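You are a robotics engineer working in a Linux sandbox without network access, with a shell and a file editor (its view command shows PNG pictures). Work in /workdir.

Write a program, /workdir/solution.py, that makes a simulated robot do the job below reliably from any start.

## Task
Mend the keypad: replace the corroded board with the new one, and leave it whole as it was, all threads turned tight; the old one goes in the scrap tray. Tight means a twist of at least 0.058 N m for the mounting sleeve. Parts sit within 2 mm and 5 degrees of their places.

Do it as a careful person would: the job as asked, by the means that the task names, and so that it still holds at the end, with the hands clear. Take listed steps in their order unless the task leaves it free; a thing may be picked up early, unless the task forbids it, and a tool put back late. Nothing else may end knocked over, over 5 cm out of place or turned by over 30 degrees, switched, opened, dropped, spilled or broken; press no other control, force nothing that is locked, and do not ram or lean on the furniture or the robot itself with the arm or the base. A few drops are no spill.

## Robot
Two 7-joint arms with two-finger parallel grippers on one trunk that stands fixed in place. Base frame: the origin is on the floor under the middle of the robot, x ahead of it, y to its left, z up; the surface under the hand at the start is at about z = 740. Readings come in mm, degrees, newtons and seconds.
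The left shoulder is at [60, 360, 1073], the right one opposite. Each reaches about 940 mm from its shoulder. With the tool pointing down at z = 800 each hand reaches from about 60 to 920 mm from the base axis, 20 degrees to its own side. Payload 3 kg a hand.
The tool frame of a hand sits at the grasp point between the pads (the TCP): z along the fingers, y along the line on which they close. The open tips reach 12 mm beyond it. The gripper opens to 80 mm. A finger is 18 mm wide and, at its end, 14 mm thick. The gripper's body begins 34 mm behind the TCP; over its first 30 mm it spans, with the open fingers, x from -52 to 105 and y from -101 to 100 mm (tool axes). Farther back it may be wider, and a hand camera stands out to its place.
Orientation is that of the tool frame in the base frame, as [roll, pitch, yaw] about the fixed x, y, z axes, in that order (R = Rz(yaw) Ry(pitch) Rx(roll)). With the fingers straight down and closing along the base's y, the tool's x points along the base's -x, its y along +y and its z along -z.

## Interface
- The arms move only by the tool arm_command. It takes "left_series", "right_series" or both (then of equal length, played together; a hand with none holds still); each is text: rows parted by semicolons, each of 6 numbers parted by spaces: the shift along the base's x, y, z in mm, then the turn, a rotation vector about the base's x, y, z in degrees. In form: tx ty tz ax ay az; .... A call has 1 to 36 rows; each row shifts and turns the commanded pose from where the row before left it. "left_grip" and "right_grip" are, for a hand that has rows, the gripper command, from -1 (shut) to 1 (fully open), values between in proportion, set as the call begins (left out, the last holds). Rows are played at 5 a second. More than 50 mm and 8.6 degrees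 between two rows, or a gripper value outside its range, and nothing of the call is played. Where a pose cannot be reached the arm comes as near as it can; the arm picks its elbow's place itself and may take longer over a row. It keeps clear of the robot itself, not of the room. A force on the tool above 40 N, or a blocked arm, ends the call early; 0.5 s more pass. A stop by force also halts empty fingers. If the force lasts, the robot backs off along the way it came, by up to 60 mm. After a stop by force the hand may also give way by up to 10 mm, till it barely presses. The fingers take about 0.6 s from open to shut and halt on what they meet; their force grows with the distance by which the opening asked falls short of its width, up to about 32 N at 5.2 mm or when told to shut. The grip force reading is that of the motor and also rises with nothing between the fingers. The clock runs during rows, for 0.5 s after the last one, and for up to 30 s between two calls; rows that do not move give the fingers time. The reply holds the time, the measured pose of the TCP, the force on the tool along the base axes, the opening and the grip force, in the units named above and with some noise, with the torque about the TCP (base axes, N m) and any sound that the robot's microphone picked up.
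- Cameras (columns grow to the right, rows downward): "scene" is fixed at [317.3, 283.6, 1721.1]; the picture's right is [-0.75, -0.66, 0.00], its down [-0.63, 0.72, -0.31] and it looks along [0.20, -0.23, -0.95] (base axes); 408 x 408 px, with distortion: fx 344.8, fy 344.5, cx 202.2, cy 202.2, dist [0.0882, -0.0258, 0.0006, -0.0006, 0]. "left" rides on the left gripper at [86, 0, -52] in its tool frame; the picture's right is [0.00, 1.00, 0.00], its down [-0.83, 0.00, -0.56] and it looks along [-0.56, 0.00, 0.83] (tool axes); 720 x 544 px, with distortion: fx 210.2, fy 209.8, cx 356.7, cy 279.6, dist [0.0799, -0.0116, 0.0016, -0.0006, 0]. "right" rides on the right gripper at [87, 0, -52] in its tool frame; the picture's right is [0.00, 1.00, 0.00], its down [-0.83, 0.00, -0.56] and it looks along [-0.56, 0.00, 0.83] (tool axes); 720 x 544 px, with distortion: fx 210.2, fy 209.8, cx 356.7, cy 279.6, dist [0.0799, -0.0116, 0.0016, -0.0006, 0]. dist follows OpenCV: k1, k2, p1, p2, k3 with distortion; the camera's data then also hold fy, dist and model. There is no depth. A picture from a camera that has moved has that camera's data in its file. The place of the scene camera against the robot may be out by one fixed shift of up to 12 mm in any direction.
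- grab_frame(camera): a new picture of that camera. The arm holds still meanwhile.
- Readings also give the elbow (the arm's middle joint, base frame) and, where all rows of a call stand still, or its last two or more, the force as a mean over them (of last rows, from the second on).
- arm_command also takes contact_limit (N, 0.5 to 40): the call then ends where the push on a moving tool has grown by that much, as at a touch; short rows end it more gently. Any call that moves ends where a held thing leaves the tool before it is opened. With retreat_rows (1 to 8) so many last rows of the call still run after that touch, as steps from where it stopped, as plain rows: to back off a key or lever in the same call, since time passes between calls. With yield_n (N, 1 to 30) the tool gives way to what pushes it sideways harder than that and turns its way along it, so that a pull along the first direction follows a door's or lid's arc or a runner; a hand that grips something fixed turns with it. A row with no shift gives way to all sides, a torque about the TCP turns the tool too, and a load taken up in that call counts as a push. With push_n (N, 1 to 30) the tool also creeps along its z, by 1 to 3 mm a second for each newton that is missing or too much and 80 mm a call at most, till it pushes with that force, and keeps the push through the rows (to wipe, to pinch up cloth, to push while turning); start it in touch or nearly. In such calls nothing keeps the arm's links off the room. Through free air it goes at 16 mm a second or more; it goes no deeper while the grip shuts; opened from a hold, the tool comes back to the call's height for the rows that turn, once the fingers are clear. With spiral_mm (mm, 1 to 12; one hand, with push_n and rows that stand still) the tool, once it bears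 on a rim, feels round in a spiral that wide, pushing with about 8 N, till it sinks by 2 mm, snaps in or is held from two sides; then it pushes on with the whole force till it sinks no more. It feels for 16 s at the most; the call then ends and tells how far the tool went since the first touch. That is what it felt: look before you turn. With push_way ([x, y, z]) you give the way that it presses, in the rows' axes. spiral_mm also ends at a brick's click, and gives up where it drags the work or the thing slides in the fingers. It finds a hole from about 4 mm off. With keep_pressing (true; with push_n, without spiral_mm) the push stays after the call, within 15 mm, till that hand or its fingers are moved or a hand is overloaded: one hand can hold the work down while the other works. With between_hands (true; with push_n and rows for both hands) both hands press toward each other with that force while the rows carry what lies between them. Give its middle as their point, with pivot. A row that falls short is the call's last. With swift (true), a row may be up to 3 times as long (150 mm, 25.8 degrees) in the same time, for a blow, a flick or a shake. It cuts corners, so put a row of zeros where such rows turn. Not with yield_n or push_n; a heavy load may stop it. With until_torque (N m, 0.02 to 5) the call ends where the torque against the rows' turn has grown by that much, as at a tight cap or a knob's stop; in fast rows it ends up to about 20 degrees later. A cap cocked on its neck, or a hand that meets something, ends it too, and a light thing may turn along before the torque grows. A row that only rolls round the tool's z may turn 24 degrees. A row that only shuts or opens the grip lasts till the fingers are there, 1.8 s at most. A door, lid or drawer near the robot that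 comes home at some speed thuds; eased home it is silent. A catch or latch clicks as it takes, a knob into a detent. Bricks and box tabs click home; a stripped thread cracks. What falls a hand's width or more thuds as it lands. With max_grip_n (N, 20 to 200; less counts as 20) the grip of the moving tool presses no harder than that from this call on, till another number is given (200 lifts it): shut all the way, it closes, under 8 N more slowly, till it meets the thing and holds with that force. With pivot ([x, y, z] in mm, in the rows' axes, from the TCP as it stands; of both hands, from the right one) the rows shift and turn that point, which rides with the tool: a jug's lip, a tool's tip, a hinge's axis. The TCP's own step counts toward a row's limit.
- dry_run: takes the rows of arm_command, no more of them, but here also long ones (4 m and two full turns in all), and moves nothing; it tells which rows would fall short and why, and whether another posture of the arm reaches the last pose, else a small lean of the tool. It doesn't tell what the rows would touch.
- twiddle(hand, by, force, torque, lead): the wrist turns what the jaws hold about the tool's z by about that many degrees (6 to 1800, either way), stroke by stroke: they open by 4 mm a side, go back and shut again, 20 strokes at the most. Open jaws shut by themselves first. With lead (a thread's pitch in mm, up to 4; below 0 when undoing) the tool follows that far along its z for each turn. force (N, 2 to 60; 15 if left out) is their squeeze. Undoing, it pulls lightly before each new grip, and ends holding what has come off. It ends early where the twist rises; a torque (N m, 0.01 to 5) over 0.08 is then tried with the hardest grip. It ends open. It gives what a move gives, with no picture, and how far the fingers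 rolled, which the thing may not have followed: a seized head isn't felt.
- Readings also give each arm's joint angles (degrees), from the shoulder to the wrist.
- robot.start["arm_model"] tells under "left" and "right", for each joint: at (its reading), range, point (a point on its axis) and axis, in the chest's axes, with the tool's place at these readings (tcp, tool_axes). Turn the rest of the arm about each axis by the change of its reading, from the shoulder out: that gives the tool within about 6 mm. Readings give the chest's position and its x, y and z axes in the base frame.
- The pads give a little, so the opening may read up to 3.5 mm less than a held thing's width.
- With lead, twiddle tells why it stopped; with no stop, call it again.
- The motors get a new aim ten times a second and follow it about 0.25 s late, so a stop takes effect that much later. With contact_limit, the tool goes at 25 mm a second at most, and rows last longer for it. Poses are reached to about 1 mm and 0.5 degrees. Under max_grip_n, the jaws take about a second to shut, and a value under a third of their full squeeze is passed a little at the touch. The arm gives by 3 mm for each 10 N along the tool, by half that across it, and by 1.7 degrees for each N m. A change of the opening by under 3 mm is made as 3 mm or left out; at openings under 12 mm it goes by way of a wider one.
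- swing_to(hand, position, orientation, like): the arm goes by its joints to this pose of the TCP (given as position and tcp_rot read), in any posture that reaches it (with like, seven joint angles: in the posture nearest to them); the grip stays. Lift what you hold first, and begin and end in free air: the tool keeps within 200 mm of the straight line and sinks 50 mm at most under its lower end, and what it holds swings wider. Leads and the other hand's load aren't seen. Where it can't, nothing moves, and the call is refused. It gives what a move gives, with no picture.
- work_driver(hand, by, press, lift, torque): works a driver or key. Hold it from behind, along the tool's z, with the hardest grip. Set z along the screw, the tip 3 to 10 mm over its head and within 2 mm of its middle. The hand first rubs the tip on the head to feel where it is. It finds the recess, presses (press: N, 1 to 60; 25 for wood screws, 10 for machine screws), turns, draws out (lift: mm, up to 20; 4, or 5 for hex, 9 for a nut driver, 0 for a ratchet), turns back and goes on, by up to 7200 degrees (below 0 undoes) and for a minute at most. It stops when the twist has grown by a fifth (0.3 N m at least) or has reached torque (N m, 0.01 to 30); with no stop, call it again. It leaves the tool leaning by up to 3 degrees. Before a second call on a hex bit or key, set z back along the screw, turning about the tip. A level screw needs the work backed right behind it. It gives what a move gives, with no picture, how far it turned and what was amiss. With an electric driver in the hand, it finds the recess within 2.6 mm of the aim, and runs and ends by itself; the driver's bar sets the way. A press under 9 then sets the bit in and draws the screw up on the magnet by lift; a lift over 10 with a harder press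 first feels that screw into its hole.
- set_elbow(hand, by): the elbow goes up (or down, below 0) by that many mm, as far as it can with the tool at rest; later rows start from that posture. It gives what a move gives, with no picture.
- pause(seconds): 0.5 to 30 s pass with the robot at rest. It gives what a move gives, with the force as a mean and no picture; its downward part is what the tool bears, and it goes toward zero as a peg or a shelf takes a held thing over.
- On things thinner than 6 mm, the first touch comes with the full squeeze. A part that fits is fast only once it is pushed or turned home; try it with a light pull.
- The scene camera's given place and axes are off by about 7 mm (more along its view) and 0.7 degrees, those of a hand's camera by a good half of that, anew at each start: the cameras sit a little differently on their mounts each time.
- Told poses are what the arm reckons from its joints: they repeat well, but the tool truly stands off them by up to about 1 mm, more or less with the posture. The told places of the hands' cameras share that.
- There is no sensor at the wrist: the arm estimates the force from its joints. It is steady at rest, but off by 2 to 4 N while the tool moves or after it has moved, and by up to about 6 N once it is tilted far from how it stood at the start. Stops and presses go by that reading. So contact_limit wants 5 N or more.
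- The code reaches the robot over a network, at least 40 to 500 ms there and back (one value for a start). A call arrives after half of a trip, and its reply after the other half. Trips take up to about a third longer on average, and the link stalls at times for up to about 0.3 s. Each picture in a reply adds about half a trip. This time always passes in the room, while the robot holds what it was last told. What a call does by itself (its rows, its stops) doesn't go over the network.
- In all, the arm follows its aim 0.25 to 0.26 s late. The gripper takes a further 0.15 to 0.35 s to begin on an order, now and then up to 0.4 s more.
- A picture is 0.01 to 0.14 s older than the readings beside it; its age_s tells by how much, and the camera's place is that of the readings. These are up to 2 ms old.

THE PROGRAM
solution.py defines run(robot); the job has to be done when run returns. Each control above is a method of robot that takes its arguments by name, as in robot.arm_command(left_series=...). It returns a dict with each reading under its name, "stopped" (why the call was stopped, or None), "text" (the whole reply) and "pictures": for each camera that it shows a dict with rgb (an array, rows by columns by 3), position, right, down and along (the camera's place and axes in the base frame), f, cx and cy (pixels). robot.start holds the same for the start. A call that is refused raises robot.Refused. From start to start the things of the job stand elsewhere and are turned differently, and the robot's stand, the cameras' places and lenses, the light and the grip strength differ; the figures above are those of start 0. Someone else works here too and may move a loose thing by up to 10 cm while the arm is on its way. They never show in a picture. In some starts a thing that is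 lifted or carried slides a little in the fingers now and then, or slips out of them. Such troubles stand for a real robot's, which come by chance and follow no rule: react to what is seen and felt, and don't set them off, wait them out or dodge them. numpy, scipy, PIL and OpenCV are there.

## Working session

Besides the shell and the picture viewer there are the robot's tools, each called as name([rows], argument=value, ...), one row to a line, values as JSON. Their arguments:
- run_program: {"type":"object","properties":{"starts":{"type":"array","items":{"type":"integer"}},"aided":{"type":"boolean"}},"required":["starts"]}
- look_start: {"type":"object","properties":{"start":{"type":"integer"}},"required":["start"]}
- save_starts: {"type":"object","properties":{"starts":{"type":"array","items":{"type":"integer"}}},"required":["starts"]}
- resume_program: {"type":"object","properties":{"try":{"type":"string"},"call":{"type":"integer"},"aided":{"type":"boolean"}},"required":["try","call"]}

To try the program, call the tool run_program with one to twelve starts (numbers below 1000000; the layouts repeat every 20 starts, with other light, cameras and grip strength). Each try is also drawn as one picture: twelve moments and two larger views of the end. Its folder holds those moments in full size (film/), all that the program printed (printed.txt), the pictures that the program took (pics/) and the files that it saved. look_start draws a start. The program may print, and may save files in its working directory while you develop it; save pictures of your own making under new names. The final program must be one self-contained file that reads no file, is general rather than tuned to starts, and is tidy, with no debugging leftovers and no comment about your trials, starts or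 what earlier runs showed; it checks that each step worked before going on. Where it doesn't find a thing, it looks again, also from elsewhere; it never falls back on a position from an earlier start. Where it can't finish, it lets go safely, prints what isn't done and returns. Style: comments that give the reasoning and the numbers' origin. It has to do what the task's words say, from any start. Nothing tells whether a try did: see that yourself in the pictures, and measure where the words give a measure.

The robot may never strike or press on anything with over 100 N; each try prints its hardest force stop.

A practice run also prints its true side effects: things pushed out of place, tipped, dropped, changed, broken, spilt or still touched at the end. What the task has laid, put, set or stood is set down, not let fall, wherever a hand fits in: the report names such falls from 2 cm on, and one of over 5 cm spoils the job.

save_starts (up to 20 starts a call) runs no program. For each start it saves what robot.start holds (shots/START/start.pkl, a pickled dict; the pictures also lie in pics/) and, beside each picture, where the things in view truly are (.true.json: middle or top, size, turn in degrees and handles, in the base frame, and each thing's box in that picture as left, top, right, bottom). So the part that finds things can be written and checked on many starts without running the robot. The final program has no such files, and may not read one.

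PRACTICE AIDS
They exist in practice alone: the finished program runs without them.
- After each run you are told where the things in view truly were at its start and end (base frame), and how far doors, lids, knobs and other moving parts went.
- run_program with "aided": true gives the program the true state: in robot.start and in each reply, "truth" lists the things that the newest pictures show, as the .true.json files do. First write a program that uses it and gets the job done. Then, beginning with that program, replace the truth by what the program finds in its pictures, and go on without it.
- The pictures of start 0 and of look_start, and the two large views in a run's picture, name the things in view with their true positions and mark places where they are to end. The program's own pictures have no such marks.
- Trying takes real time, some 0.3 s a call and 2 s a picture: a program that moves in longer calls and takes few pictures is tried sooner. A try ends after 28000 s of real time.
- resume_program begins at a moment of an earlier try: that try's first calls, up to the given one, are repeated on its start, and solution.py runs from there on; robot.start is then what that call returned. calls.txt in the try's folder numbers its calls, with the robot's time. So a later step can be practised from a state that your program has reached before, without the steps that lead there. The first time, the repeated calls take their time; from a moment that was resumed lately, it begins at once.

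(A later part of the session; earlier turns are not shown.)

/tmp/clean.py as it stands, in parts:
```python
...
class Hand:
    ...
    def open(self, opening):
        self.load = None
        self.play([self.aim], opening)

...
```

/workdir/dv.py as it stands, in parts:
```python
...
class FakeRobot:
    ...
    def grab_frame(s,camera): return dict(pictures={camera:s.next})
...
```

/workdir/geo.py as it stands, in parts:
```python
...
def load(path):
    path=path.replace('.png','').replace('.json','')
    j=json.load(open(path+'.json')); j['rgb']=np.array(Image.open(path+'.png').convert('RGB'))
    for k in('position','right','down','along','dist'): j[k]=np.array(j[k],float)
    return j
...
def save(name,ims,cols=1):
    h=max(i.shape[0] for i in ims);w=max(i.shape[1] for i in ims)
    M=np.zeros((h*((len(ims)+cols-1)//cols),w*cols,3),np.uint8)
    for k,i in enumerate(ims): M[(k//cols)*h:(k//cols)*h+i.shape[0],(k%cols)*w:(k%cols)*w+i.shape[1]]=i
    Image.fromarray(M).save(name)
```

run_program(starts=[82,84,88,90,92,93,95,98,99,100,101,103], aided=false)

```text
start 82: the program ran to its end; ended at 824 s after 320 calls; force stops 0; side effects: none; picture: runs/045_start82/film.png
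truly, at the start (base frame, mm): new board middle [611.0, -145.0, 759.0], turned -61.0 degrees; panel back plate middle [545.0, 150.0, 776.0], turned -90.0 degrees; mounting sleeve middle [545.0, 262.0, 784.0], turned -90.0 degrees; mounting sleeve middle [545.0, 18.0, 784.0], turned -90.0 degrees; scrap tray top [535.0, 440.0, 743.0], turned -90.0 degrees; spares rest middle [585.0, -122.0, 746.0], turned -95.0 degrees; keypad leaflet middle [730.0, 213.0, 873.0], turned -95.0 degrees; scrap tray middle [535.0, 440.0, 754.0], turned -90.0 degrees; returned keypad panel middle [545.0, 150.0, 766.0], turned -90.0 degrees
truly, at the end (base frame, mm): panel back plate middle [545.0, 150.0, 776.0], turned -90.0 degrees; mounting sleeve middle [545.0, 262.0, 784.0], turned -107.0 degrees; mounting sleeve middle [545.0, 18.0, 784.0], turned 57.0 degrees; corroded board middle [534.0, 439.0, 750.0], turned -90.0 degrees; scrap tray top [535.0, 440.0, 743.0], turned -90.0 degrees; scrap tray middle [535.0, 440.0, 754.0], turned -90.0 degrees; spares rest middle [585.0, -122.0, 746.0], turned -95.0 degrees; returned keypad panel middle [545.0, 150.0, 766.0], turned -90.0 degrees
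The keypad is mended.

start 84: the program ran to its end; ended at 834 s after 324 calls; force stops 0; side effects: none; picture: runs/045_start84/film.png
truly, at the start (base frame, mm): new board middle [474.0, -165.0, 746.0], turned -139.0 degrees; panel back plate middle [645.0, 0.0, 776.0], turned -90.0 degrees; mounting sleeve middle [645.0, 112.0, 784.0], turned -90.0 degrees; mounting sleeve middle [645.0, -132.0, 784.0], turned -90.0 degrees; scrap tray top [635.0, 290.0, 743.0], turned -90.0 degrees; spares rest middle [615.0, -265.0, 746.0], turned -90.0 degrees; scrap tray middle [635.0, 290.0, 754.0], turned -90.0 degrees; returned keypad panel middle [645.0, 0.0, 766.0], turned -90.0 degrees; keypad leaflet middle [888.0, 86.0, 873.0], turned -72.0 degrees
truly, at the end (base frame, mm): panel back plate middle [645.0, 0.0, 776.0], turned -90.0 degrees; mounting sleeve middle [645.0, 112.0, 784.0], turned -108.0 degrees; mounting sleeve middle [645.0, -132.0, 784.0], turned 69.0 degrees; corroded board middle [634.0, 290.0, 750.0], turned -90.0 degrees; scrap tray top [635.0, 290.0, 743.0], turned -90.0 degrees; scrap tray middle [635.0, 290.0, 754.0], turned -90.0 degrees; spares rest middle [615.0, -265.0, 746.0], turned -90.0 degrees; returned keypad panel middle [645.0, 0.0, 766.0], turned -90.0 degrees
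new board: it is not where it was
The keypad is mended.

start 88: the program ran to its end; ended at 790 s after 312 calls; force stops 0; side effects: none; picture: runs/045_start88/film.png
truly, at the start (base frame, mm): new board middle [404.0, -270.0, 746.0], turned -127.0 degrees; panel back plate middle [545.0, 0.0, 776.0], turned -90.0 degrees; mounting sleeve middle [545.0, 112.0, 784.0], turned -90.0 degrees; mounting sleeve middle [545.0, -132.0, 784.0], turned -90.0 degrees; scrap tray top [535.0, 290.0, 743.0], turned -90.0 degrees; scrap tray middle [535.0, 290.0, 754.0], turned -90.0 degrees; spares rest middle [515.0, -265.0, 746.0], turned -90.0 degrees; keypad leaflet middle [762.0, -107.0, 873.0], turned -76.0 degrees; returned keypad panel middle [545.0, 0.0, 766.0], turned -90.0 degrees
truly, at the end (base frame, mm): panel back plate middle [545.0, -1.0, 776.0], turned -90.0 degrees; mounting sleeve middle [545.0, 112.0, 784.0], turned 73.0 degrees; mounting sleeve middle [545.0, -132.0, 784.0], turned 72.0 degrees; corroded board middle [534.0, 291.0, 750.0], turned -90.0 degrees; scrap tray middle [535.0, 290.0, 754.0], turned -90.0 degrees; spares rest middle [515.0, -265.0, 746.0], turned -90.0 degrees; returned keypad panel middle [545.0, 0.0, 766.0], turned -90.0 degrees
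The keypad is mended.

start 90: the program ran to its end; ended at 765 s after 319 calls; force stops 0; side effects: none; picture: runs/045_start90/film.png
truly, at the start (base frame, mm): new board middle [447.0, -270.0, 755.0], turned 123.0 degrees; panel back plate middle [495.0, 0.0, 776.0], turned -90.0 degrees; mounting sleeve middle [495.0, 112.0, 784.0], turned -90.0 degrees; mounting sleeve middle [495.0, -132.0, 784.0], turned -90.0 degrees; scrap tray top [485.0, 290.0, 743.0], turned -90.0 degrees; keypad leaflet middle [711.0, -96.0, 873.0], turned -104.0 degrees; scrap tray middle [485.0, 290.0, 754.0], turned -90.0 degrees; spares rest middle [406.0, -291.0, 746.0], turned -63.0 degrees; returned keypad panel middle [495.0, 0.0, 766.0], turned -90.0 degrees
truly, at the end (base frame, mm): panel back plate middle [495.0, 0.0, 776.0], turned -90.0 degrees; mounting sleeve middle [495.0, 112.0, 784.0], turned -107.0 degrees; mounting sleeve middle [495.0, -132.0, 784.0], turned 74.0 degrees; corroded board middle [484.0, 290.0, 750.0], turned -90.0 degrees; scrap tray top [485.0, 290.0, 743.0], turned -90.0 degrees; spares rest middle [406.0, -291.0, 746.0], turned -63.0 degrees; scrap tray middle [485.0, 290.0, 754.0], turned -90.0 degrees; returned keypad panel middle [495.0, 0.0, 766.0], turned -90.0 degrees
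left sleeve: it slipped out of the fingers
The keypad is mended.

start 92: the program ran to its end; ended at 794 s after 319 calls; force stops 0; side effects: none; picture: runs/045_start92/film.png
truly, at the start (base frame, mm): new board middle [660.0, -212.0, 746.0], turned -78.0 degrees; panel back plate middle [545.0, -100.0, 776.0], turned -90.0 degrees; mounting sleeve middle [545.0, 12.0, 784.0], turned -90.0 degrees; mounting sleeve middle [545.0, -232.0, 784.0], turned -90.0 degrees; scrap tray top [535.0, 190.0, 743.0], turned -90.0 degrees; spares rest middle [515.0, -365.0, 746.0], turned -90.0 degrees; scrap tray middle [535.0, 190.0, 754.0], turned -90.0 degrees; keypad leaflet middle [827.0, -11.0, 873.0], turned -84.0 degrees; returned keypad panel middle [545.0, -100.0, 766.0], turned -90.0 degrees
truly, at the end (base frame, mm): panel back plate middle [545.0, -100.0, 776.0], turned -90.0 degrees; mounting sleeve middle [545.0, 12.0, 784.0], turned -107.0 degrees; mounting sleeve middle [545.0, -232.0, 784.0], turned 72.0 degrees; corroded board middle [533.0, 190.0, 750.0], turned -90.0 degrees; scrap tray top [535.0, 190.0, 743.0], turned -90.0 degrees; scrap tray middle [535.0, 190.0, 754.0], turned -90.0 degrees; spares rest middle [515.0, -365.0, 746.0], turned -90.0 degrees; returned keypad panel middle [545.0, -100.0, 766.0], turned -90.0 degrees
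The keypad is mended.

start 93: the program ran to its end; ended at 780 s after 307 calls; force stops 0; side effects: none; picture: runs/045_start93/film.png
truly, at the start (base frame, mm): new board middle [396.0, -85.0, 746.0], turned -5.0 degrees; panel back plate middle [545.0, 100.0, 776.0], turned -90.0 degrees; mounting sleeve middle [545.0, 212.0, 784.0], turned -90.0 degrees; mounting sleeve middle [545.0, -32.0, 784.0], turned -90.0 degrees; scrap tray top [535.0, 390.0, 743.0], turned -90.0 degrees; spares rest middle [515.0, -165.0, 746.0], turned -90.0 degrees; scrap tray middle [535.0, 390.0, 754.0], turned -90.0 degrees; returned keypad panel middle [545.0, 100.0, 766.0], turned -90.0 degrees; keypad leaflet middle [812.0, 118.0, 873.0], turned -84.0 degrees
truly, at the end (base frame, mm): panel back plate middle [545.0, 100.0, 776.0], turned -90.0 degrees; mounting sleeve middle [545.0, 212.0, 784.0], turned -107.0 degrees; mounting sleeve middle [545.0, -32.0, 784.0], turned 72.0 degrees; corroded board middle [534.0, 391.0, 750.0], turned -90.0 degrees; scrap tray top [535.0, 390.0, 743.0], turned -90.0 degrees; scrap tray middle [535.0, 390.0, 754.0], turned -90.0 degrees; spares rest middle [515.0, -165.0, 746.0], turned -90.0 degrees; returned keypad panel middle [545.0, 100.0, 766.0], turned -90.0 degrees
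The keypad is mended.

start 95: the program ran to its end; ended at 802 s after 310 calls; force stops 0; side effects: none; picture: runs/045_start95/film.png
truly, at the start (base frame, mm): new board middle [519.0, -146.0, 754.0], turned 23.0 degrees; panel back plate middle [545.0, 150.0, 776.0], turned -90.0 degrees; mounting sleeve middle [545.0, 262.0, 784.0], turned -90.0 degrees; mounting sleeve middle [545.0, 18.0, 784.0], turned -90.0 degrees; scrap tray top [535.0, 440.0, 743.0], turned -90.0 degrees; spares rest middle [575.0, -145.0, 746.0], turned -79.0 degrees; scrap tray middle [535.0, 440.0, 754.0], turned -90.0 degrees; returned keypad panel middle [545.0, 150.0, 766.0], turned -90.0 degrees; keypad leaflet middle [753.0, 261.0, 873.0], turned -82.0 degrees
truly, at the end (base frame, mm): panel back plate middle [545.0, 150.0, 776.0], turned -90.0 degrees; mounting sleeve middle [545.0, 262.0, 784.0], turned -106.0 degrees; mounting sleeve middle [545.0, 18.0, 784.0], turned 71.0 degrees; corroded board middle [535.0, 441.0, 750.0], turned -90.0 degrees; scrap tray top [535.0, 440.0, 743.0], turned -90.0 degrees; scrap tray middle [535.0, 440.0, 754.0], turned -90.0 degrees; spares rest middle [575.0, -145.0, 746.0], turned -79.0 degrees; returned keypad panel middle [545.0, 150.0, 766.0], turned -90.0 degrees; keypad leaflet middle [753.0, 261.0, 873.0], turned -82.0 degrees
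The keypad is mended.

start 98: the program ran to its end; ended at 1152 s after 366 calls; force stops 0; side effects: none; picture: runs/045_start98/film.png
truly, at the start (base frame, mm): new board middle [385.0, -68.0, 746.0], turned 162.0 degrees; panel back plate middle [545.0, 0.0, 776.0], turned -90.0 degrees; mounting sleeve middle [545.0, 112.0, 784.0], turned -90.0 degrees; mounting sleeve middle [545.0, -132.0, 784.0], turned -90.0 degrees; scrap tray top [535.0, 290.0, 743.0], turned -90.0 degrees; spares rest middle [515.0, -265.0, 746.0], turned -90.0 degrees; scrap tray middle [535.0, 290.0, 754.0], turned -90.0 degrees; keypad leaflet middle [724.0, -35.0, 873.0], turned -95.0 degrees; returned keypad panel middle [545.0, 0.0, 766.0], turned -90.0 degrees
truly, at the end (base frame, mm): panel back plate middle [544.0, 0.0, 776.0], turned -90.0 degrees; mounting sleeve middle [545.0, 112.0, 784.0], turned -166.0 degrees; mounting sleeve middle [544.0, -132.0, 784.0], turned 74.0 degrees; corroded board middle [535.0, 289.0, 750.0], turned -90.0 degrees; scrap tray top [535.0, 290.0, 743.0], turned -90.0 degrees; scrap tray middle [535.0, 290.0, 754.0], turned -90.0 degrees; spares rest middle [515.0, -265.0, 746.0], turned -90.0 degrees; returned keypad panel middle [545.0, 0.0, 766.0], turned -90.0 degrees
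left sleeve: it does not lie where it should
left sleeve: it does not come off its thread
The keypad is mended.

start 99: the program ran to its end; ended at 840 s after 344 calls; force stops 0; side effects: none; picture: runs/045_start99/film.png
truly, at the start (base frame, mm): new board middle [486.0, -293.0, 749.0], turned 68.0 degrees; panel back plate middle [645.0, 0.0, 776.0], turned -90.0 degrees; mounting sleeve middle [645.0, 112.0, 784.0], turned -90.0 degrees; mounting sleeve middle [645.0, -132.0, 784.0], turned -90.0 degrees; scrap tray top [635.0, 290.0, 743.0], turned -90.0 degrees; spares rest middle [546.0, -234.0, 746.0], turned -115.0 degrees; scrap tray middle [635.0, 290.0, 754.0], turned -90.0 degrees; keypad leaflet middle [915.0, -93.0, 873.0], turned -99.0 degrees; returned keypad panel middle [645.0, 0.0, 766.0], turned -90.0 degrees
truly, at the end (base frame, mm): panel back plate middle [645.0, 0.0, 776.0], turned -90.0 degrees; mounting sleeve middle [645.0, 112.0, 784.0], turned -106.0 degrees; mounting sleeve middle [645.0, -132.0, 784.0], turned 72.0 degrees; corroded board middle [634.0, 290.0, 750.0], turned -90.0 degrees; scrap tray top [635.0, 290.0, 743.0], turned -90.0 degrees; scrap tray middle [635.0, 290.0, 754.0], turned -90.0 degrees; spares rest middle [546.0, -234.0, 746.0], turned -115.0 degrees; returned keypad panel middle [645.0, 0.0, 766.0], turned -90.0 degrees
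retainer: it is not where it was
The keypad is mended.

start 100: the program ran to its end; ended at 778 s after 316 calls; force stops 0; side effects: none; picture: runs/045_start100/film.png
truly, at the start (base frame, mm): new board middle [510.0, -223.0, 753.0], turned -160.0 degrees; panel back plate middle [645.0, 100.0, 776.0], turned -90.0 degrees; mounting sleeve middle [645.0, 212.0, 784.0], turned -90.0 degrees; mounting sleeve middle [645.0, -32.0, 784.0], turned -90.0 degrees; scrap tray top [635.0, 390.0, 743.0], turned -90.0 degrees; scrap tray middle [635.0, 390.0, 754.0], turned -90.0 degrees; spares rest middle [530.0, -155.0, 746.0], turned -60.0 degrees; returned keypad panel middle [645.0, 100.0, 766.0], turned -90.0 degrees; keypad leaflet middle [857.0, 2.0, 873.0], turned -93.0 degrees
truly, at the end (base frame, mm): panel back plate middle [645.0, 100.0, 776.0], turned -90.0 degrees; mounting sleeve middle [645.0, 212.0, 784.0], turned -122.0 degrees; mounting sleeve middle [645.0, -32.0, 784.0], turned 72.0 degrees; corroded board middle [635.0, 390.0, 750.0], turned -90.0 degrees; scrap tray top [635.0, 390.0, 743.0], turned -90.0 degrees; spares rest middle [530.0, -155.0, 746.0], turned -60.0 degrees; scrap tray middle [635.0, 390.0, 754.0], turned -90.0 degrees; returned keypad panel middle [645.0, 100.0, 766.0], turned -90.0 degrees
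The keypad is mended.

start 101: the program ran to its end; ended at 1617 s after 512 calls; force stops 0; side effects: none; picture: runs/045_start101/film.png
truly, at the start (base frame, mm): new board middle [503.0, -295.0, 754.0], turned -42.0 degrees; panel back plate middle [595.0, 50.0, 776.0], turned -90.0 degrees; mounting sleeve middle [595.0, 162.0, 784.0], turned -90.0 degrees; mounting sleeve middle [595.0, -82.0, 784.0], turned -90.0 degrees; scrap tray top [585.0, 340.0, 743.0], turned -90.0 degrees; spares rest middle [487.0, -232.0, 746.0], turned -78.0 degrees; scrap tray middle [585.0, 340.0, 754.0], turned -90.0 degrees; returned keypad panel middle [595.0, 50.0, 766.0], turned -90.0 degrees
truly, at the end (base frame, mm): panel back plate middle [594.0, 49.0, 776.0], turned -90.0 degrees; mounting sleeve middle [595.0, 162.0, 784.0], turned -47.0 degrees; mounting sleeve middle [595.0, -82.0, 784.0], turned -106.0 degrees; corroded board middle [585.0, 340.0, 750.0], turned -90.0 degrees; scrap tray top [585.0, 340.0, 743.0], turned -90.0 degrees; spares rest middle [487.0, -232.0, 746.0], turned -78.0 degrees; scrap tray middle [585.0, 340.0, 754.0], turned -90.0 degrees; returned keypad panel middle [595.0, 50.0, 766.0], turned -90.0 degrees
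left sleeve: the panel comes along
left sleeve: it does not come off its thread
new board: it is not where it was
right sleeve: it slipped out of the fingers
right sleeve: it slipped out of the fingers
right sleeve: it slipped out of the fingers
right sleeve: it spins without taking the thread, so it goes on by its other end
The keypad is mended.

start 103: the program ran to its end; ended at 772 s after 316 calls; force stops 0; side effects: none; picture: runs/045_start103/film.png
truly, at the start (base frame, mm): new board middle [486.0, -88.0, 746.0], turned 156.0 degrees; panel back plate middle [645.0, 100.0, 776.0], turned -90.0 degrees; mounting sleeve middle [645.0, 212.0, 784.0], turned -90.0 degrees; mounting sleeve middle [645.0, -32.0, 784.0], turned -90.0 degrees; scrap tray top [635.0, 390.0, 743.0], turned -90.0 degrees; scrap tray middle [635.0, 390.0, 754.0], turned -90.0 degrees; spares rest middle [615.0, -165.0, 746.0], turned -90.0 degrees; returned keypad panel middle [645.0, 100.0, 766.0], turned -90.0 degrees; keypad leaflet middle [905.0, 93.0, 873.0], turned -74.0 degrees
truly, at the end (base frame, mm): panel back plate middle [644.0, 100.0, 776.0], turned -90.0 degrees; mounting sleeve middle [644.0, 212.0, 784.0], turned -107.0 degrees; mounting sleeve middle [645.0, -32.0, 784.0], turned 72.0 degrees; corroded board middle [635.0, 391.0, 750.0], turned -90.0 degrees; scrap tray top [635.0, 390.0, 743.0], turned -90.0 degrees; scrap tray middle [635.0, 390.0, 754.0], turned -90.0 degrees; spares rest middle [615.0, -165.0, 746.0], turned -90.0 degrees; returned keypad panel middle [645.0, 100.0, 766.0], turned -90.0 degrees
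The keypad is mended.
```

```bash
cd /workdir; for s in 98 101; do echo == $s; awk '{d=$2-p; p=$2; if ($4!="arm_command" && $4!="grab_frame") printf "%s %s(%.0fs) ", $1,$4,d}' runs/045_start$s/calls.txt; echo; done
```

```text
== 98
33 twiddle(69s) 34 twiddle(18s) 61 twiddle(66s) 62 twiddle(32s) 276 twiddle(69s) 277 twiddle(12s) 290 twiddle(38s) 291 twiddle(79s) 292 twiddle(3s) 293 twiddle(2s) 307 twiddle(8s) 329 twiddle(69s) 330 twiddle(19s) 331 twiddle(27s) 360 twiddle(62s) 361 twiddle(23s) 362 twiddle(12s) 
== 101
35 twiddle(68s) 36 twiddle(18s) 60 twiddle(66s) 61 twiddle(61s) 75 twiddle(71s) 76 twiddle(70s) 77 twiddle(71s) 78 twiddle(65s) 87 twiddle(19s) 321 twiddle(71s) 322 twiddle(12s) 354 swing_to(5s) 359 swing_to(4s) 401 swing_to(5s) 406 swing_to(4s) 436 twiddle(62s) 437 twiddle(61s) 447 twiddle(9s) 471 swing_to(5s) 476 swing_to(4s) 506 twiddle(62s) 507 twiddle(24s) 508 twiddle(12s) 
```

View /workdir/runs/045_start101/film.png

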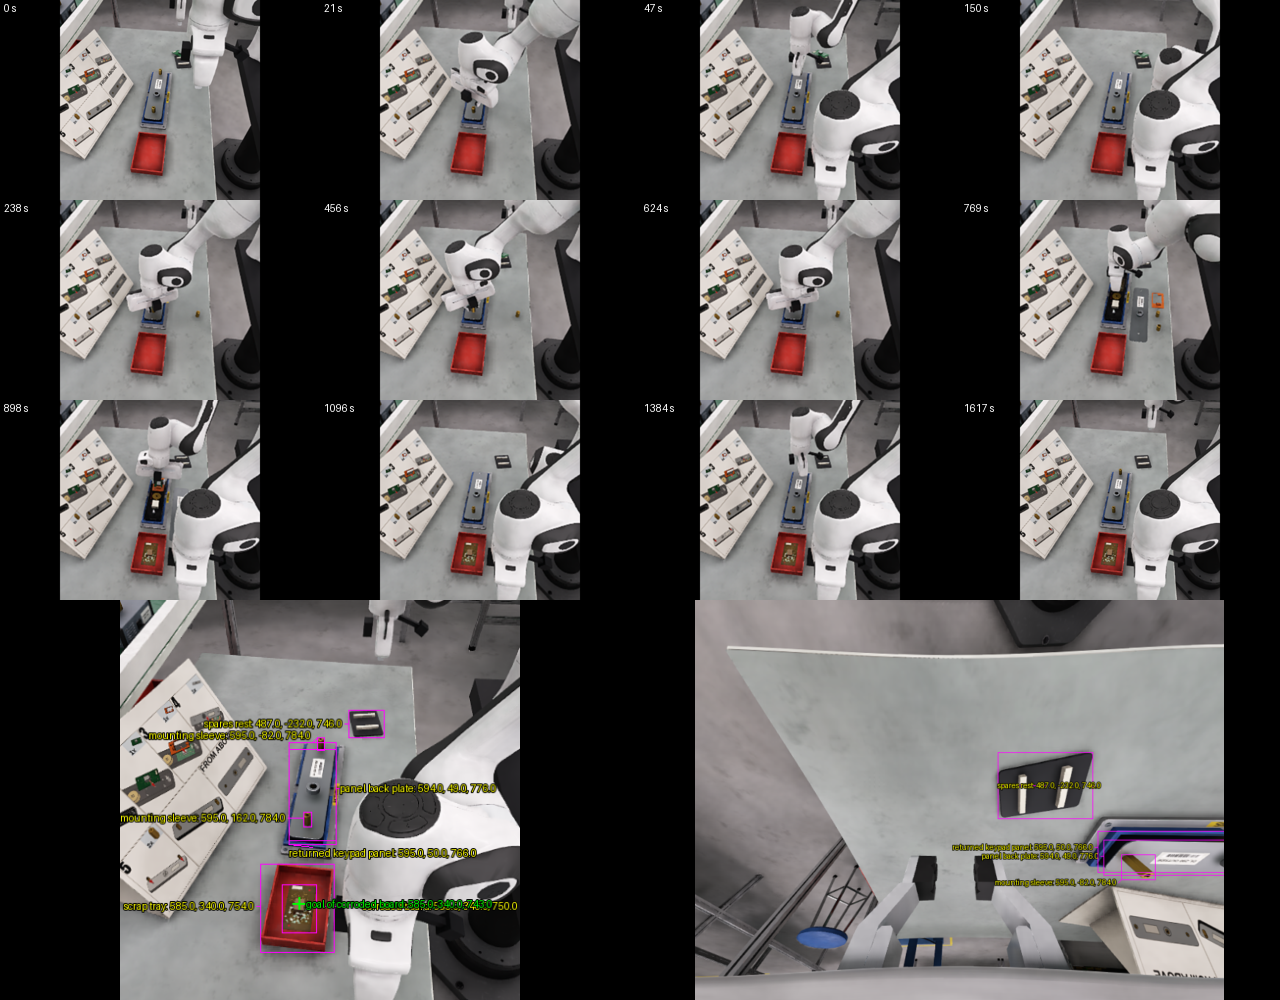

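```bash
cd /workdir && sed -n 52,92p runs/045_start101/calls.txt | awk '{printf "%s:%s:%s ",$1,$2,substr($4,1,4)}'; echo; ls runs/045_start101/pics | grep left.png | sed -n 7,20p | tr '\n' ' '; echo; sed -n 262,332p runs/045_start98/calls.txt | awk '{printf "%s:%s:%s ",$1,$2,substr($4,1,4)}'; echo; ls runs/045_start98/pics | grep left.png | tail -16 | tr '\n' ' '; python - <<'E'
import json,glob
for r,sl in (('101',slice(6,18)),('98',slice(-14,None))):
    for f in sorted(glob.glob(f'/workdir/runs/045_start{r}/pics/*_left.json'))[sl]:
        j=json.load(open(f)); print(r,f[-13:],j['position'],j['right'],j.get('time'))
E
```

```text
52:164.2:arm_ 53:164.4:grab 54:166.5:arm_ 55:167.7:arm_ 56:167.9:grab 57:169.0:arm_ 58:170.8:arm_ 59:172.1:arm_ 60:237.9:twid 61:298.8:twid 62:299.8:arm_ 63:300.7:arm_ 64:301.0:grab 65:302.5:arm_ 66:303.8:arm_ 67:304.9:arm_ 68:306.1:arm_ 69:310.0:arm_ 70:311.4:arm_ 71:311.6:grab 72:313.0:arm_ 73:314.7:arm_ 74:316.0:arm_ 75:386.8:twid 76:456.4:twid 77:527.7:twid 78:592.3:twid 79:593.5:arm_ 80:597.3:arm_ 81:598.7:arm_ 82:598.9:grab 83:600.4:arm_ 84:601.5:arm_ 85:603.2:arm_ 86:604.5:arm_ 87:623.8:twid 88:624.7:arm_ 89:625.7:arm_ 90:625.9:grab 91:628.0:arm_ 92:628.9:arm_ 
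018_left.png 064_left.png 067_left.png 078_left.png 085_left.png 101_left.png 110_left.png 113_left.png 115_left.png 120_left.png 123_left.png 126_left.png 134_left.png 136_left.png 
262:603.5:arm_ 263:603.9:grab 264:605.1:arm_ 265:606.2:arm_ 266:607.8:arm_ 267:611.6:arm_ 268:613.4:arm_ 269:614.6:arm_ 270:615.0:grab 271:616.2:arm_ 272:616.6:grab 273:617.9:arm_ 274:619.7:arm_ 275:621.2:arm_ 276:689.8:twid 277:701.9:twid 278:703.2:arm_ 279:703.5:grab 280:705.1:arm_ 281:709.6:arm_ 282:710.8:arm_ 283:711.1:grab 284:712.5:arm_ 285:713.5:arm_ 286:714.6:arm_ 287:715.6:arm_ 288:717.5:arm_ 289:718.8:arm_ 290:756.3:twid 291:835.4:twid 292:838.0:twid 293:840.4:twid 294:841.8:arm_ 295:843.0:arm_ 296:845.1:arm_ 297:846.4:arm_ 298:846.7:grab 299:848.0:arm_ 300:849.6:arm_ 301:850.9:arm_ 302:851.2:grab 303:852.5:arm_ 304:853.5:arm_ 305:855.4:arm_ 306:856.9:arm_ 307:864.6:twid 308:865.6:arm_ 309:866.7:arm_ 310:867.0:grab 311:869.3:arm_ 312:870.4:arm_ 313:870.7:grab 314:875.1:arm_ 315:875.4:grab 316:876.8:arm_ 317:879.1:arm_ 318:880.5:arm_ 319:881.8:arm_ 320:882.1:grab 321:883.4:arm_ 322:883.8:grab 323:885.1:arm_ 324:886.2:arm_ 325:887.2:arm_ 326:888.3:arm_ 327:890.2:arm_ 328:891.6:arm_ 329:960.8:twid 330:980.1:twid 331:1006.9:twid 332:1008.1:arm_ 
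277_left.png 281_left.png 289_left.png 291_left.png 299_left.png 301_left.png 309_left.png 313_left.png 330_left.png 334_left.png 342_left.png 345_left.png 347_left.png 353_left.png 355_left.png 367_left.png 101 018_left.json [551.0, 87.3, 892.4] [-0.8649, 0.502, -0.0011] None
101 064_left.json [376.7, 210.1, 993.0] [-0.0018, 1.0, -0.0023] None
101 067_left.json [506.8, 161.9, 869.8] [-0.0007, 1.0, 0.0003] None
101 078_left.json [636.0, 83.8, 857.6] [-0.8858, -0.4641, 0.0005] None
101 085_left.json [508.5, 165.8, 870.9] [0.0479, 0.9988, 0.004] None
101 101_left.json [527.4, 157.1, 879.6] [-0.0124, 0.9994, 0.0342] None
101 110_left.json [627.0, 81.0, 847.1] [-0.9305, -0.3664, 0.0036] None
101 113_left.json [626.8, 80.5, 869.3] [-0.9305, -0.3665, 0.0032] None
101 115_left.json [321.2, 208.8, 832.0] [-0.0054, 1.0, -0.0018] None
101 120_left.json [313.8, 210.0, 827.7] [-0.001, 1.0, -0.0082] None
101 123_left.json [377.4, 123.4, 991.7] [-0.0047, 1.0, 0.0048] None
101 126_left.json [507.8, 65.1, 862.2] [-0.0049, 1.0, -0.0014] None
98 289_left.json [271.3, 155.3, 855.6] [-0.0469, 0.9989, -0.0011] None
98 291_left.json [459.6, 114.1, 866.6] [-0.0018, 1.0, -0.0055] None
98 299_left.json [458.1, 112.9, 871.5] [0.0004, 1.0, 0.0009] None
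98 301_left.json [459.6, 108.7, 873.0] [-0.0495, 0.9988, -0.0031] None
98 309_left.json [620.7, 154.5, 870.0] [0.4857, -0.8742, -0.0011] None
98 313_left.json [467.6, 154.8, 862.0] [0.3811, 0.9175, -0.114] None
98 330_left.json [464.0, 143.3, 872.1] [0.3373, 0.9414, -0.0029] None
98 334_left.json [461.1, 103.0, 872.5] [-0.0998, 0.995, 0.0019] None
98 342_left.json [582.2, 36.0, 851.6] [-0.9043, -0.4268, 0.0041] None
98 345_left.json [581.9, 35.8, 868.9] [-0.9041, -0.4273, 0.0043] None
98 347_left.json [462.8, 111.8, 868.3] [0.0008, 1.0, 0.0072] None
98 353_left.json [462.8, 112.5, 873.4] [0.0004, 1.0, -0.002] None
98 355_left.json [459.9, 119.3, 873.8] [0.092, 0.9957, 0.0042] None
98 367_left.json [528.5, 205.1, 868.5] [0.985, 0.1726, 0.007] None
```

```bash
cd /workdir && python - <<'E'
from PIL import Image, ImageDraw
fs=[f'runs/045_start101/pics/{n}_left.png' for n in ('067','078','085','101')]+[f'runs/045_start98/pics/{n}_left.png' for n in ('301','309','313','330')]
im=Image.new('RGB',(4*440,2*500))
for i,f in enumerate(fs):
    x=Image.open(f).crop((180,60,540,470)).resize((440,500),Image.LANCZOS); ImageDraw.Draw(x).text((4,4),f[9:],fill='yellow'); im.paste(x,((i%4)*440,(i//4)*500))
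im.save('tmp_a.png')
E
cat > dev/peek.py <<'E'
def run(robot):
    s=robot.start
    print(s['time'],'L',s['left_position'],s['left_tcp_rot'],s['left_wrist_force'],s['left_moment'],s['left_gripper_width'],[l for l in s['text'].split('\n') if not l.startswith(('left_','right_','chest','time','truth'))])
    r=robot.grab_frame(camera='left')
    print([(t['name'],t['centre'],t['yaw'],t['tilt']) for t in r['truth'] if 'centre' in t and ('sleeve' in t['name'] or 'plate' in t['name'])])
E
grep -h twiddle runs/034_start5[0-4]/log.txt | cut -c1-420 | head -30
```

```text
34 t115 twiddle<unscrew<fetch<park r twiddle {'hand': 'right', 'by': -1800, 'lead': -1.0, 'force': 60} [494.7, -131.9, 793.3] y-96.8 w 23.8 g 0.1 F [-1.5, 0.1, 2.9] J [-29, 50, -197] ['fingers rolled: -980.0', 'strokes: 6']
35 t133 twiddle<unscrew<fetch<park r twiddle {'hand': 'right', 'by': -1800, 'lead': -1.0, 'force': 60} [495.0, -132.6, 799.1] y-96.8 w 13.8 g 39.8 F [-2.4, 0.4, -0.8] J [-30, 52, -198] ['fingers rolled: -180.0', 'strokes: 2', 'stopped: it has come off its thread and is still held']
63 t234 twiddle<unscrew<fetch<park l twiddle {'hand': 'left', 'by': -1800, 'lead': -1.0, 'force': 60} [494.5, 112.6, 792.9] y116.0 w 23.0 g 0.2 F [-1.1, -1.5, 1.3] J [70, -36, 119] ['fingers rolled: -830.0', 'strokes: 6']
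64 t266 twiddle<unscrew<fetch<park l twiddle {'hand': 'left', 'by': -1800, 'lead': -1.0, 'force': 60} [495.6, 112.0, 798.6] y116.2 w 13.8 g 39.9 F [-0.6, -0.5, 0.9] J [75, -41, 117] ['fingers rolled: -360.0', 'strokes: 3', 'stopped: it has come off its thread and is still held']
298 t652 twiddle<screw<go<attempt l twiddle {'hand': 'left', 'by': 1800, 'lead': 1.0, 'force': 20, 'torque': 0.15} [494.3, 111.4, 791.7] y-146.9 w 24.0 g 0.0 F [0.0, -0.6, 1.7] J [-2, 28, -96] ['fingers rolled: 1096.0', 'strokes: 8', 'stopped: the twist at the wrist rose to the torque asked for']
299 t664 twiddle<screw<go<attempt l twiddle {'hand': 'left', 'by': 1800, 'lead': 1.0, 'force': 20, 'torque': 0.15} [494.2, 111.1, 791.7] y-149.0 w 23.0 g 0.0 F [-1.6, -1.0, 0.8] J [-3, 28, -98] ['fingers rolled: 1.0', 'strokes: 2', 'stopped: the twist at the wrist rose to the torque asked for']
333 t773 twiddle<screw<go<attempt r twiddle {'hand': 'right', 'by': 1800, 'lead': 1.0, 'force': 20, 'torque': 0.15} [495.7, -131.9, 791.6] y-116.5 w 24.0 g 0.0 F [-1.4, -1.2, -1.5] J [65, -33, 120] ['fingers rolled: 1020.0', 'strokes: 7']
334 t796 twiddle<screw<go<attempt r twiddle {'hand': 'right', 'by': 1800, 'lead': 1.0, 'force': 20, 'torque': 0.15} [495.2, -132.3, 791.4] y-14.8 w 23.0 g 0.0 F [-3.9, 1.1, 0.5] J [40, -10, 33] ['fingers rolled: 64.0', 'strokes: 3', 'stopped: the twist at the wrist rose to the torque asked for']
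335 t807 twiddle<screw<go<attempt r twiddle {'hand': 'right', 'by': 1800, 'lead': 1.0, 'force': 20, 'torque': 0.15} [495.2, -132.3, 791.3] y-15.5 w 23.0 g 0.1 F [-3.1, -0.1, 0.7] J [40, -10, 34] ['fingers rolled: 1.0', 'strokes: 2', 'stopped: the twist at the wrist rose to the torque asked for']
33 t122 twiddle<unscrew<fetch<park r twiddle {'hand': 'right', 'by': -1800, 'lead': -1.0, 'force': 60} [544.8, -231.8, 794.0] y-109.7 w 22.9 g 0.0 F [-0.6, -0.1, -0.4] J [-37, 47, -199] ['fingers rolled: -970.0', 'strokes: 6']
34 t140 twiddle<unscrew<fetch<park r twiddle {'hand': 'right', 'by': -1800, 'lead': -1.0, 'force': 60} [544.8, -232.1, 799.2] y-109.8 w 13.9 g 31.1 F [-0.6, -1.0, -0.6] J [-38, 48, -200] ['fingers rolled: -180.0', 'strokes: 2', 'stopped: it has come off its thread and is still held']
59 t238 twiddle<unscrew<fetch<park l twiddle {'hand': 'left', 'by': -1800, 'lead': -1.0, 'force': 60} [544.6, 13.2, 793.2] y95.5 w 23.9 g 0.0 F [0.6, 0.1, 2.0] J [52, -16, 119] ['fingers rolled: -810.0', 'strokes: 6']
60 t270 twiddle<unscrew<fetch<park l twiddle {'hand': 'left', 'by': -1800, 'lead': -1.0, 'force': 60} [544.2, 11.9, 799.3] y95.6 w 13.9 g 30.9 F [0.9, 0.4, 0.9] J [58, -22, 116] ['fingers rolled: -360.0', 'strokes: 3', 'stopped: it has come off its thread and is still held']
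273 t633 twiddle<screw<go<attempt l twiddle {'hand': 'left', 'by': 1800, 'lead': 1.0, 'force': 20, 'torque': 0.15} [544.7, 12.4, 790.9] y-135.4 w 22.9 g 0.0 F [0.2, -1.0, 1.9] J [5, 30, -78] ['fingers rolled: 1087.0', 'strokes: 8', 'stopped: the twist at the wrist rose to the torque asked for']
274 t644 twiddle<screw<go<attempt l twiddle {'hand': 'left', 'by': 1800, 'lead': 1.0, 'force': 20, 'torque': 0.15} [544.4, 12.3, 790.7] y-137.5 w 22.9 g 0.0 F [0.7, 0.0, 1.7] J [5, 30, -80] ['fingers rolled: 1.0', 'strokes: 2', 'stopped: the twist at the wrist rose to the torque asked for']
307 t753 twiddle<screw<go<attempt r twiddle {'hand': 'right', 'by': 1800, 'lead': 1.0, 'force': 20, 'torque': 0.15} [544.9, -232.3, 789.4] y-129.1 w 22.9 g 0.0 F [-1.5, -1.7, 0.1] J [50, -31, 119] ['fingers rolled: 1030.0', 'strokes: 7']
308 t775 twiddle<screw<go<attempt r twiddle {'hand': 'right', 'by': 1800, 'lead': 1.0, 'force': 20, 'torque': 0.15} [544.7, -232.2, 789.3] y-19.5 w 22.9 g 0.0 F [-0.9, -1.3, -0.5] J [26, -9, 26] ['fingers rolled: 65.0', 'strokes: 3', 'stopped: the twist at the wrist rose to the torque asked for']
309 t787 twiddle<screw<go<attempt r twiddle {'hand': 'right', 'by': 1800, 'lead': 1.0, 'force': 20, 'torque': 0.15} [544.4, -232.1, 789.4] y-19.9 w 22.9 g 0.1 F [-0.8, 0.3, -0.8] J [26, -9, 27] ['fingers rolled: 0.0', 'strokes: 2', 'stopped: the twist at the wrist rose to the torque asked for']
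35 t118 twiddle<unscrew<fetch<park r twiddle {'hand': 'right', 'by': -1800, 'lead': -1.0, 'force': 60} [545.0, -32.3, 791.9] y-101.6 w 22.7 g 0.1 F [-0.1, -0.7, -1.3] J [-13, 47, -191] ['fingers rolled: -980.0', 'strokes: 6']
36 t136 twiddle<unscrew<fetch<park r twiddle {'hand': 'right', 'by': -1800, 'lead': -1.0, 'force': 60} [544.9, -34.4, 797.6] y-101.6 w 13.9 g 36.4 F [1.4, -0.8, -0.7] J [-14, 48, -192] ['fingers rolled: -180.0', 'strokes: 2', 'stopped: it has come off its thread and is still held']
61 t236 twiddle<unscrew<fetch<park l twiddle {'hand': 'left', 'by': -1800, 'lead': -1.0, 'force': 60} [544.4, 212.9, 791.6] y129.4 w 22.9 g 0.1 F [-0.1, 0.3, -2.4] J [56, -35, 119] ['fingers rolled: -850.0', 'strokes: 6']
62 t269 twiddle<unscrew<fetch<park l twiddle {'hand': 'left', 'by': -1800, 'lead': -1.0, 'force': 60} [544.9, 213.1, 797.7] y119.4 w 13.9 g 36.4 F [1.4, 2.4, -3.5] J [56, -35, 110] ['fingers rolled: -350.0', 'strokes: 3', 'stopped: it has come off its thread and is still held']
264 t623 twiddle<screw<go<attempt l twiddle {'hand': 'left', 'by': 1800, 'lead': 1.0, 'force': 20, 'torque': 0.15} [545.1, 211.6, 790.5] y-136.4 w 22.9 g 0.2 F [0.9, 1.1, -2.4] J [-11, 25, -100] ['fingers rolled: 1076.0', 'strokes: 8', 'stopped: the twist at the wrist rose to the torque asked for']
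265 t635 twiddle<screw<go<attempt l twiddle {'hand': 'left', 'by': 1800, 'lead': 1.0, 'force': 20, 'torque': 0.15} [544.9, 211.8, 790.4] y-138.7 w 22.9 g 0.0 F [-1.4, 1.5, -1.1] J [-12, 25, -102] ['fingers rolled: 1.0', 'strokes: 2', 'stopped: the twist at the wrist rose to the torque asked for']
295 t737 twiddle<screw<go<attempt r twiddle {'hand': 'right', 'by': 1800, 'lead': 1.0, 'force': 20, 'torque': 0.15} [545.0, -32.5, 792.0] y-105.8 w 23.8 g 0.0 F [0.8, -0.2, -0.2] J [65, -30, 119] ['fingers rolled: 1000.0', 'strokes: 7']
296 t759 twiddle<screw<go<attempt r twiddle {'hand': 'right', 'by': 1800, 'lead': 1.0, 'force': 20, 'torque': 0.15} [544.6, -33.1, 792.0] y-21.3 w 23.2 g 0.1 F [0.8, -0.9, -2.8] J [46, -11, 47] ['fingers rolled: 92.0', 'strokes: 3', 'stopped: the twist at the wrist rose to the torque asked for']
297 t771 twiddle<screw<go<attempt r twiddle {'hand': 'right', 'by': 1800, 'lead': 1.0, 'force': 20, 'torque': 0.15} [544.6, -33.1, 792.1] y-21.8 w 24.0 g 0.0 F [1.9, -1.1, -1.1] J [46, -11, 47] ['fingers rolled: 0.0', 'strokes: 2', 'stopped: the twist at the wrist rose to the torque asked for']
33 t116 twiddle<unscrew<fetch<park r twiddle {'hand': 'right', 'by': -1800, 'lead': -1.0, 'force': 60} [644.6, -182.5, 792.8] y-123.5 w 22.6 g 0.0 F [-0.9, -0.9, 1.8] J [-24, 43, -190] ['fingers rolled: -960.0', 'strokes: 6']
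34 t134 twiddle<unscrew<fetch<park r twiddle {'hand': 'right', 'by': -1800, 'lead': -1.0, 'force': 60} [645.1, -181.6, 798.0] y-123.7 w 13.7 g 44.3 F [0.0, -0.3, -0.5] J [-25, 43, -190] ['fingers rolled: -180.0', 'strokes: 2', 'stopped: it has come off its thread and is still held']
61 t233 twiddle<unscrew<fetch<park l twiddle {'hand': 'left', 'by': -1800, 'lead': -1.0, 'force': 60} [645.7, 62.2, 793.1] y103.6 w 23.0 g 0.0 F [1.3, 1.2, 1.5] J [44, -19, 117] ['fingers rolled: -820.0', 'strokes: 6']
```

View /workdir/tmp_a.png

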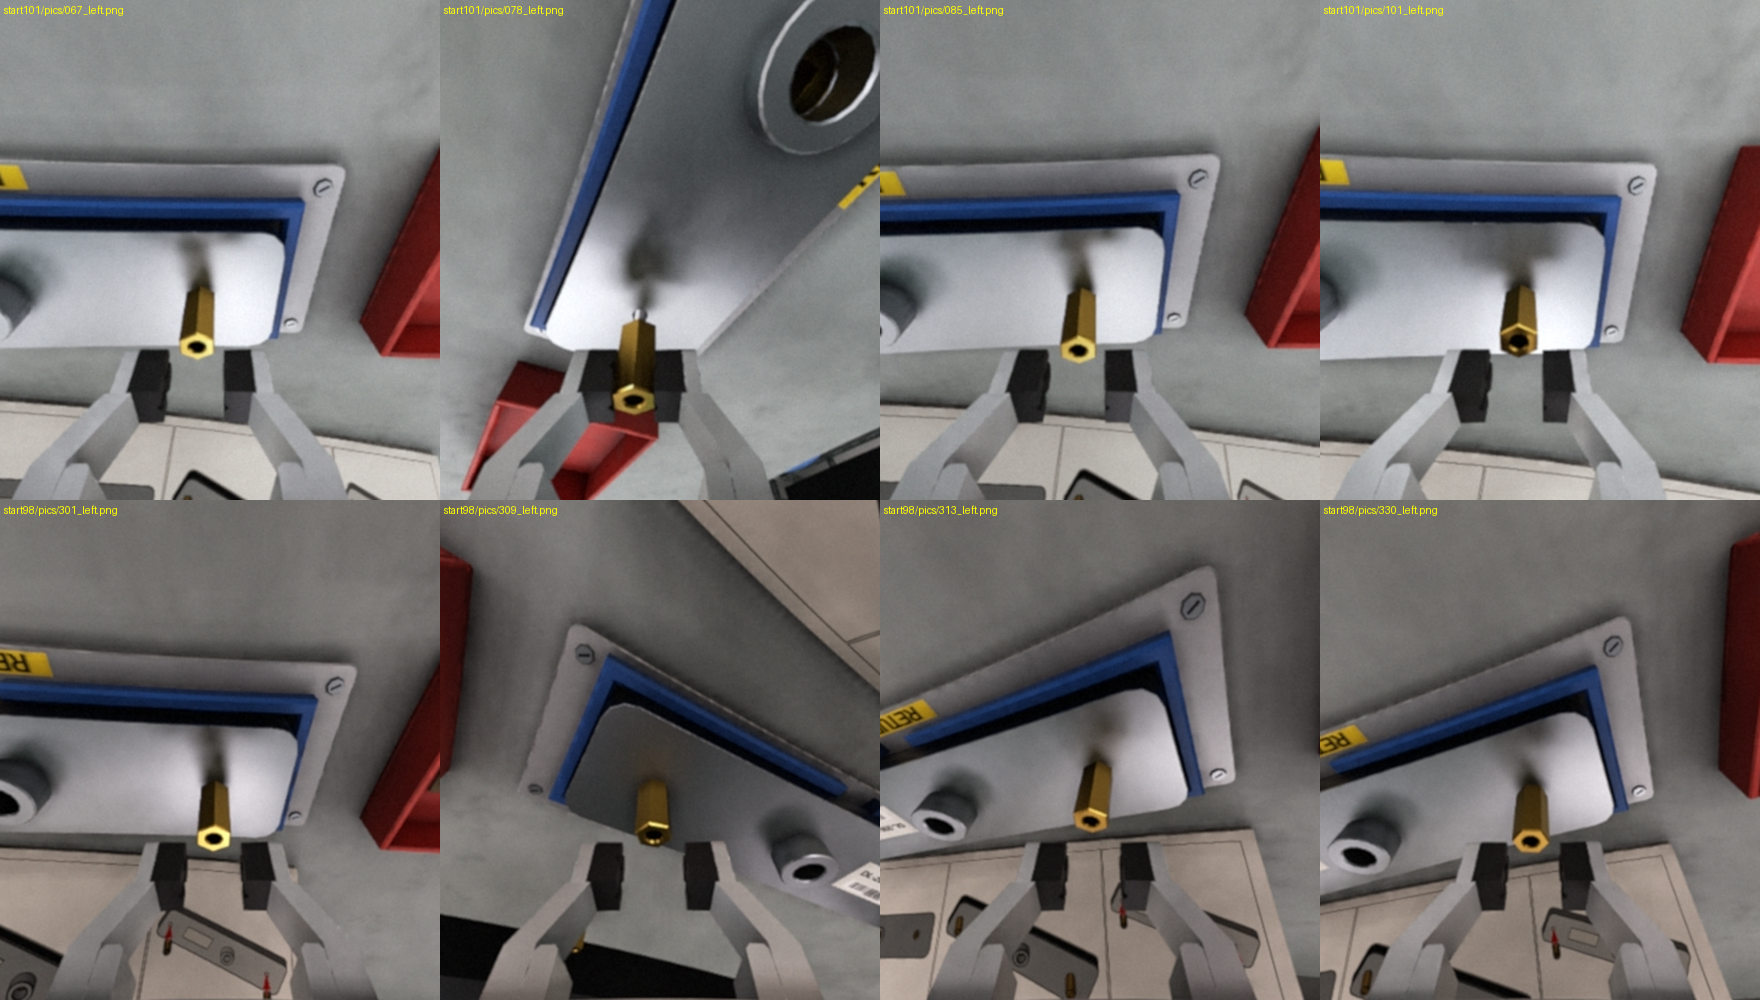

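```bash
cd /workdir && cp dev/peek.py solution.py
```

```text
(no output)
```

save_starts(starts=[98,101])

```text
shots/98: start.pkl, pics/000_scene.true.json, pics/000_right.true.json, pics/000_left.true.json
shots/101: start.pkl, pics/000_scene.true.json, pics/000_right.true.json, pics/000_left.true.json
```

resume_program(try="045_start101", call=61, aided=true)

```text
start 101: the program ran to its end; ended at 299 s after 1 calls; force stops 0; side effects: keypad sleeve0 is still touched; picture: runs/047_start101/film.png
truly, at the start (base frame, mm): new board middle [503.0, -295.0, 754.0], turned -42.0 degrees; panel back plate middle [595.0, 50.0, 776.0], turned -90.0 degrees; mounting sleeve middle [595.0, 162.0, 784.0], turned -90.0 degrees; mounting sleeve middle [595.0, -82.0, 784.0], turned -90.0 degrees; scrap tray top [585.0, 340.0, 743.0], turned -90.0 degrees; spares rest middle [487.0, -232.0, 746.0], turned -78.0 degrees; scrap tray middle [585.0, 340.0, 754.0], turned -90.0 degrees; returned keypad panel middle [595.0, 50.0, 766.0], turned -90.0 degrees
truly, at the end (base frame, mm): new board middle [503.0, -295.0, 754.0], turned -42.0 degrees; panel back plate middle [595.0, 51.0, 776.0], turned -90.0 degrees; mounting sleeve middle [595.0, 162.0, 792.0], turned 28.0 degrees; mounting sleeve middle [409.0, 140.0, 755.0], turned 90.0 degrees; scrap tray top [585.0, 340.0, 743.0], turned -90.0 degrees; returned keypad panel middle [595.0, 51.0, 766.0], turned -90.0 degrees; scrap tray middle [585.0, 340.0, 754.0], turned -90.0 degrees; spares rest middle [487.0, -232.0, 746.0], turned -78.0 degrees; keypad leaflet middle [861.0, 161.0, 873.0], turned -103.0 degrees
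298.8 L [595.3, 160.5, 803.9] [179.9, 0.2, -62.4] [1.2, 0.9, -0.2] [0.05, 0.03, 0.13] 13.4 ['fingers rolled: -720.0', 'strokes: 5', 'stopped: it has come off its thread and is still held']
[('panel back plate', [595.0, 51.0, 776.0], -90.0, 0), ('mounting sleeve', [595.0, 162.0, 792.0], 28.0, 1), ('mounting sleeve', [409.0, 140.0, 755.0], 90.0, 0)]
```

resume_program(try="045_start101", call=76, aided=true)

```text
start 101: the program ran to its end; ended at 382 s after 1 calls; force stops 0; side effects: keypad sleeve0 is still touched; picture: runs/048_start101/film.png
truly, at the start (base frame, mm): new board middle [503.0, -295.0, 754.0], turned -42.0 degrees; panel back plate middle [595.0, 50.0, 776.0], turned -90.0 degrees; mounting sleeve middle [595.0, 162.0, 784.0], turned -90.0 degrees; mounting sleeve middle [595.0, -82.0, 784.0], turned -90.0 degrees; scrap tray top [585.0, 340.0, 743.0], turned -90.0 degrees; spares rest middle [487.0, -232.0, 746.0], turned -78.0 degrees; scrap tray middle [585.0, 340.0, 754.0], turned -90.0 degrees; returned keypad panel middle [595.0, 50.0, 766.0], turned -90.0 degrees
truly, at the end (base frame, mm): new board middle [503.0, -295.0, 754.0], turned -42.0 degrees; panel back plate middle [596.0, 50.0, 776.0], turned -90.0 degrees; mounting sleeve middle [599.0, 159.0, 797.0], turned 140.0 degrees; mounting sleeve middle [409.0, 140.0, 755.0], turned 90.0 degrees; scrap tray top [585.0, 340.0, 743.0], turned -90.0 degrees; returned keypad panel middle [595.0, 50.0, 766.0], turned -90.0 degrees; scrap tray middle [585.0, 340.0, 754.0], turned -90.0 degrees; spares rest middle [487.0, -232.0, 746.0], turned -78.0 degrees; keypad leaflet middle [861.0, 161.0, 873.0], turned -103.0 degrees
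381.8 L [598.9, 160.9, 803.9] [172.3, 7.2, -72.2] [1.4, 1.0, -2.1] [-0.01, 0.3, 0.14] 13.9 ['fingers rolled: -110.0', 'strokes: 2', 'stopped: it has come off its thread and is still held']
[('panel back plate', [596.0, 50.0, 776.0], -90.0, 0), ('mounting sleeve', [599.0, 159.0, 797.0], 140.0, 19), ('mounting sleeve', [409.0, 140.0, 755.0], 90.0, 0)]
```

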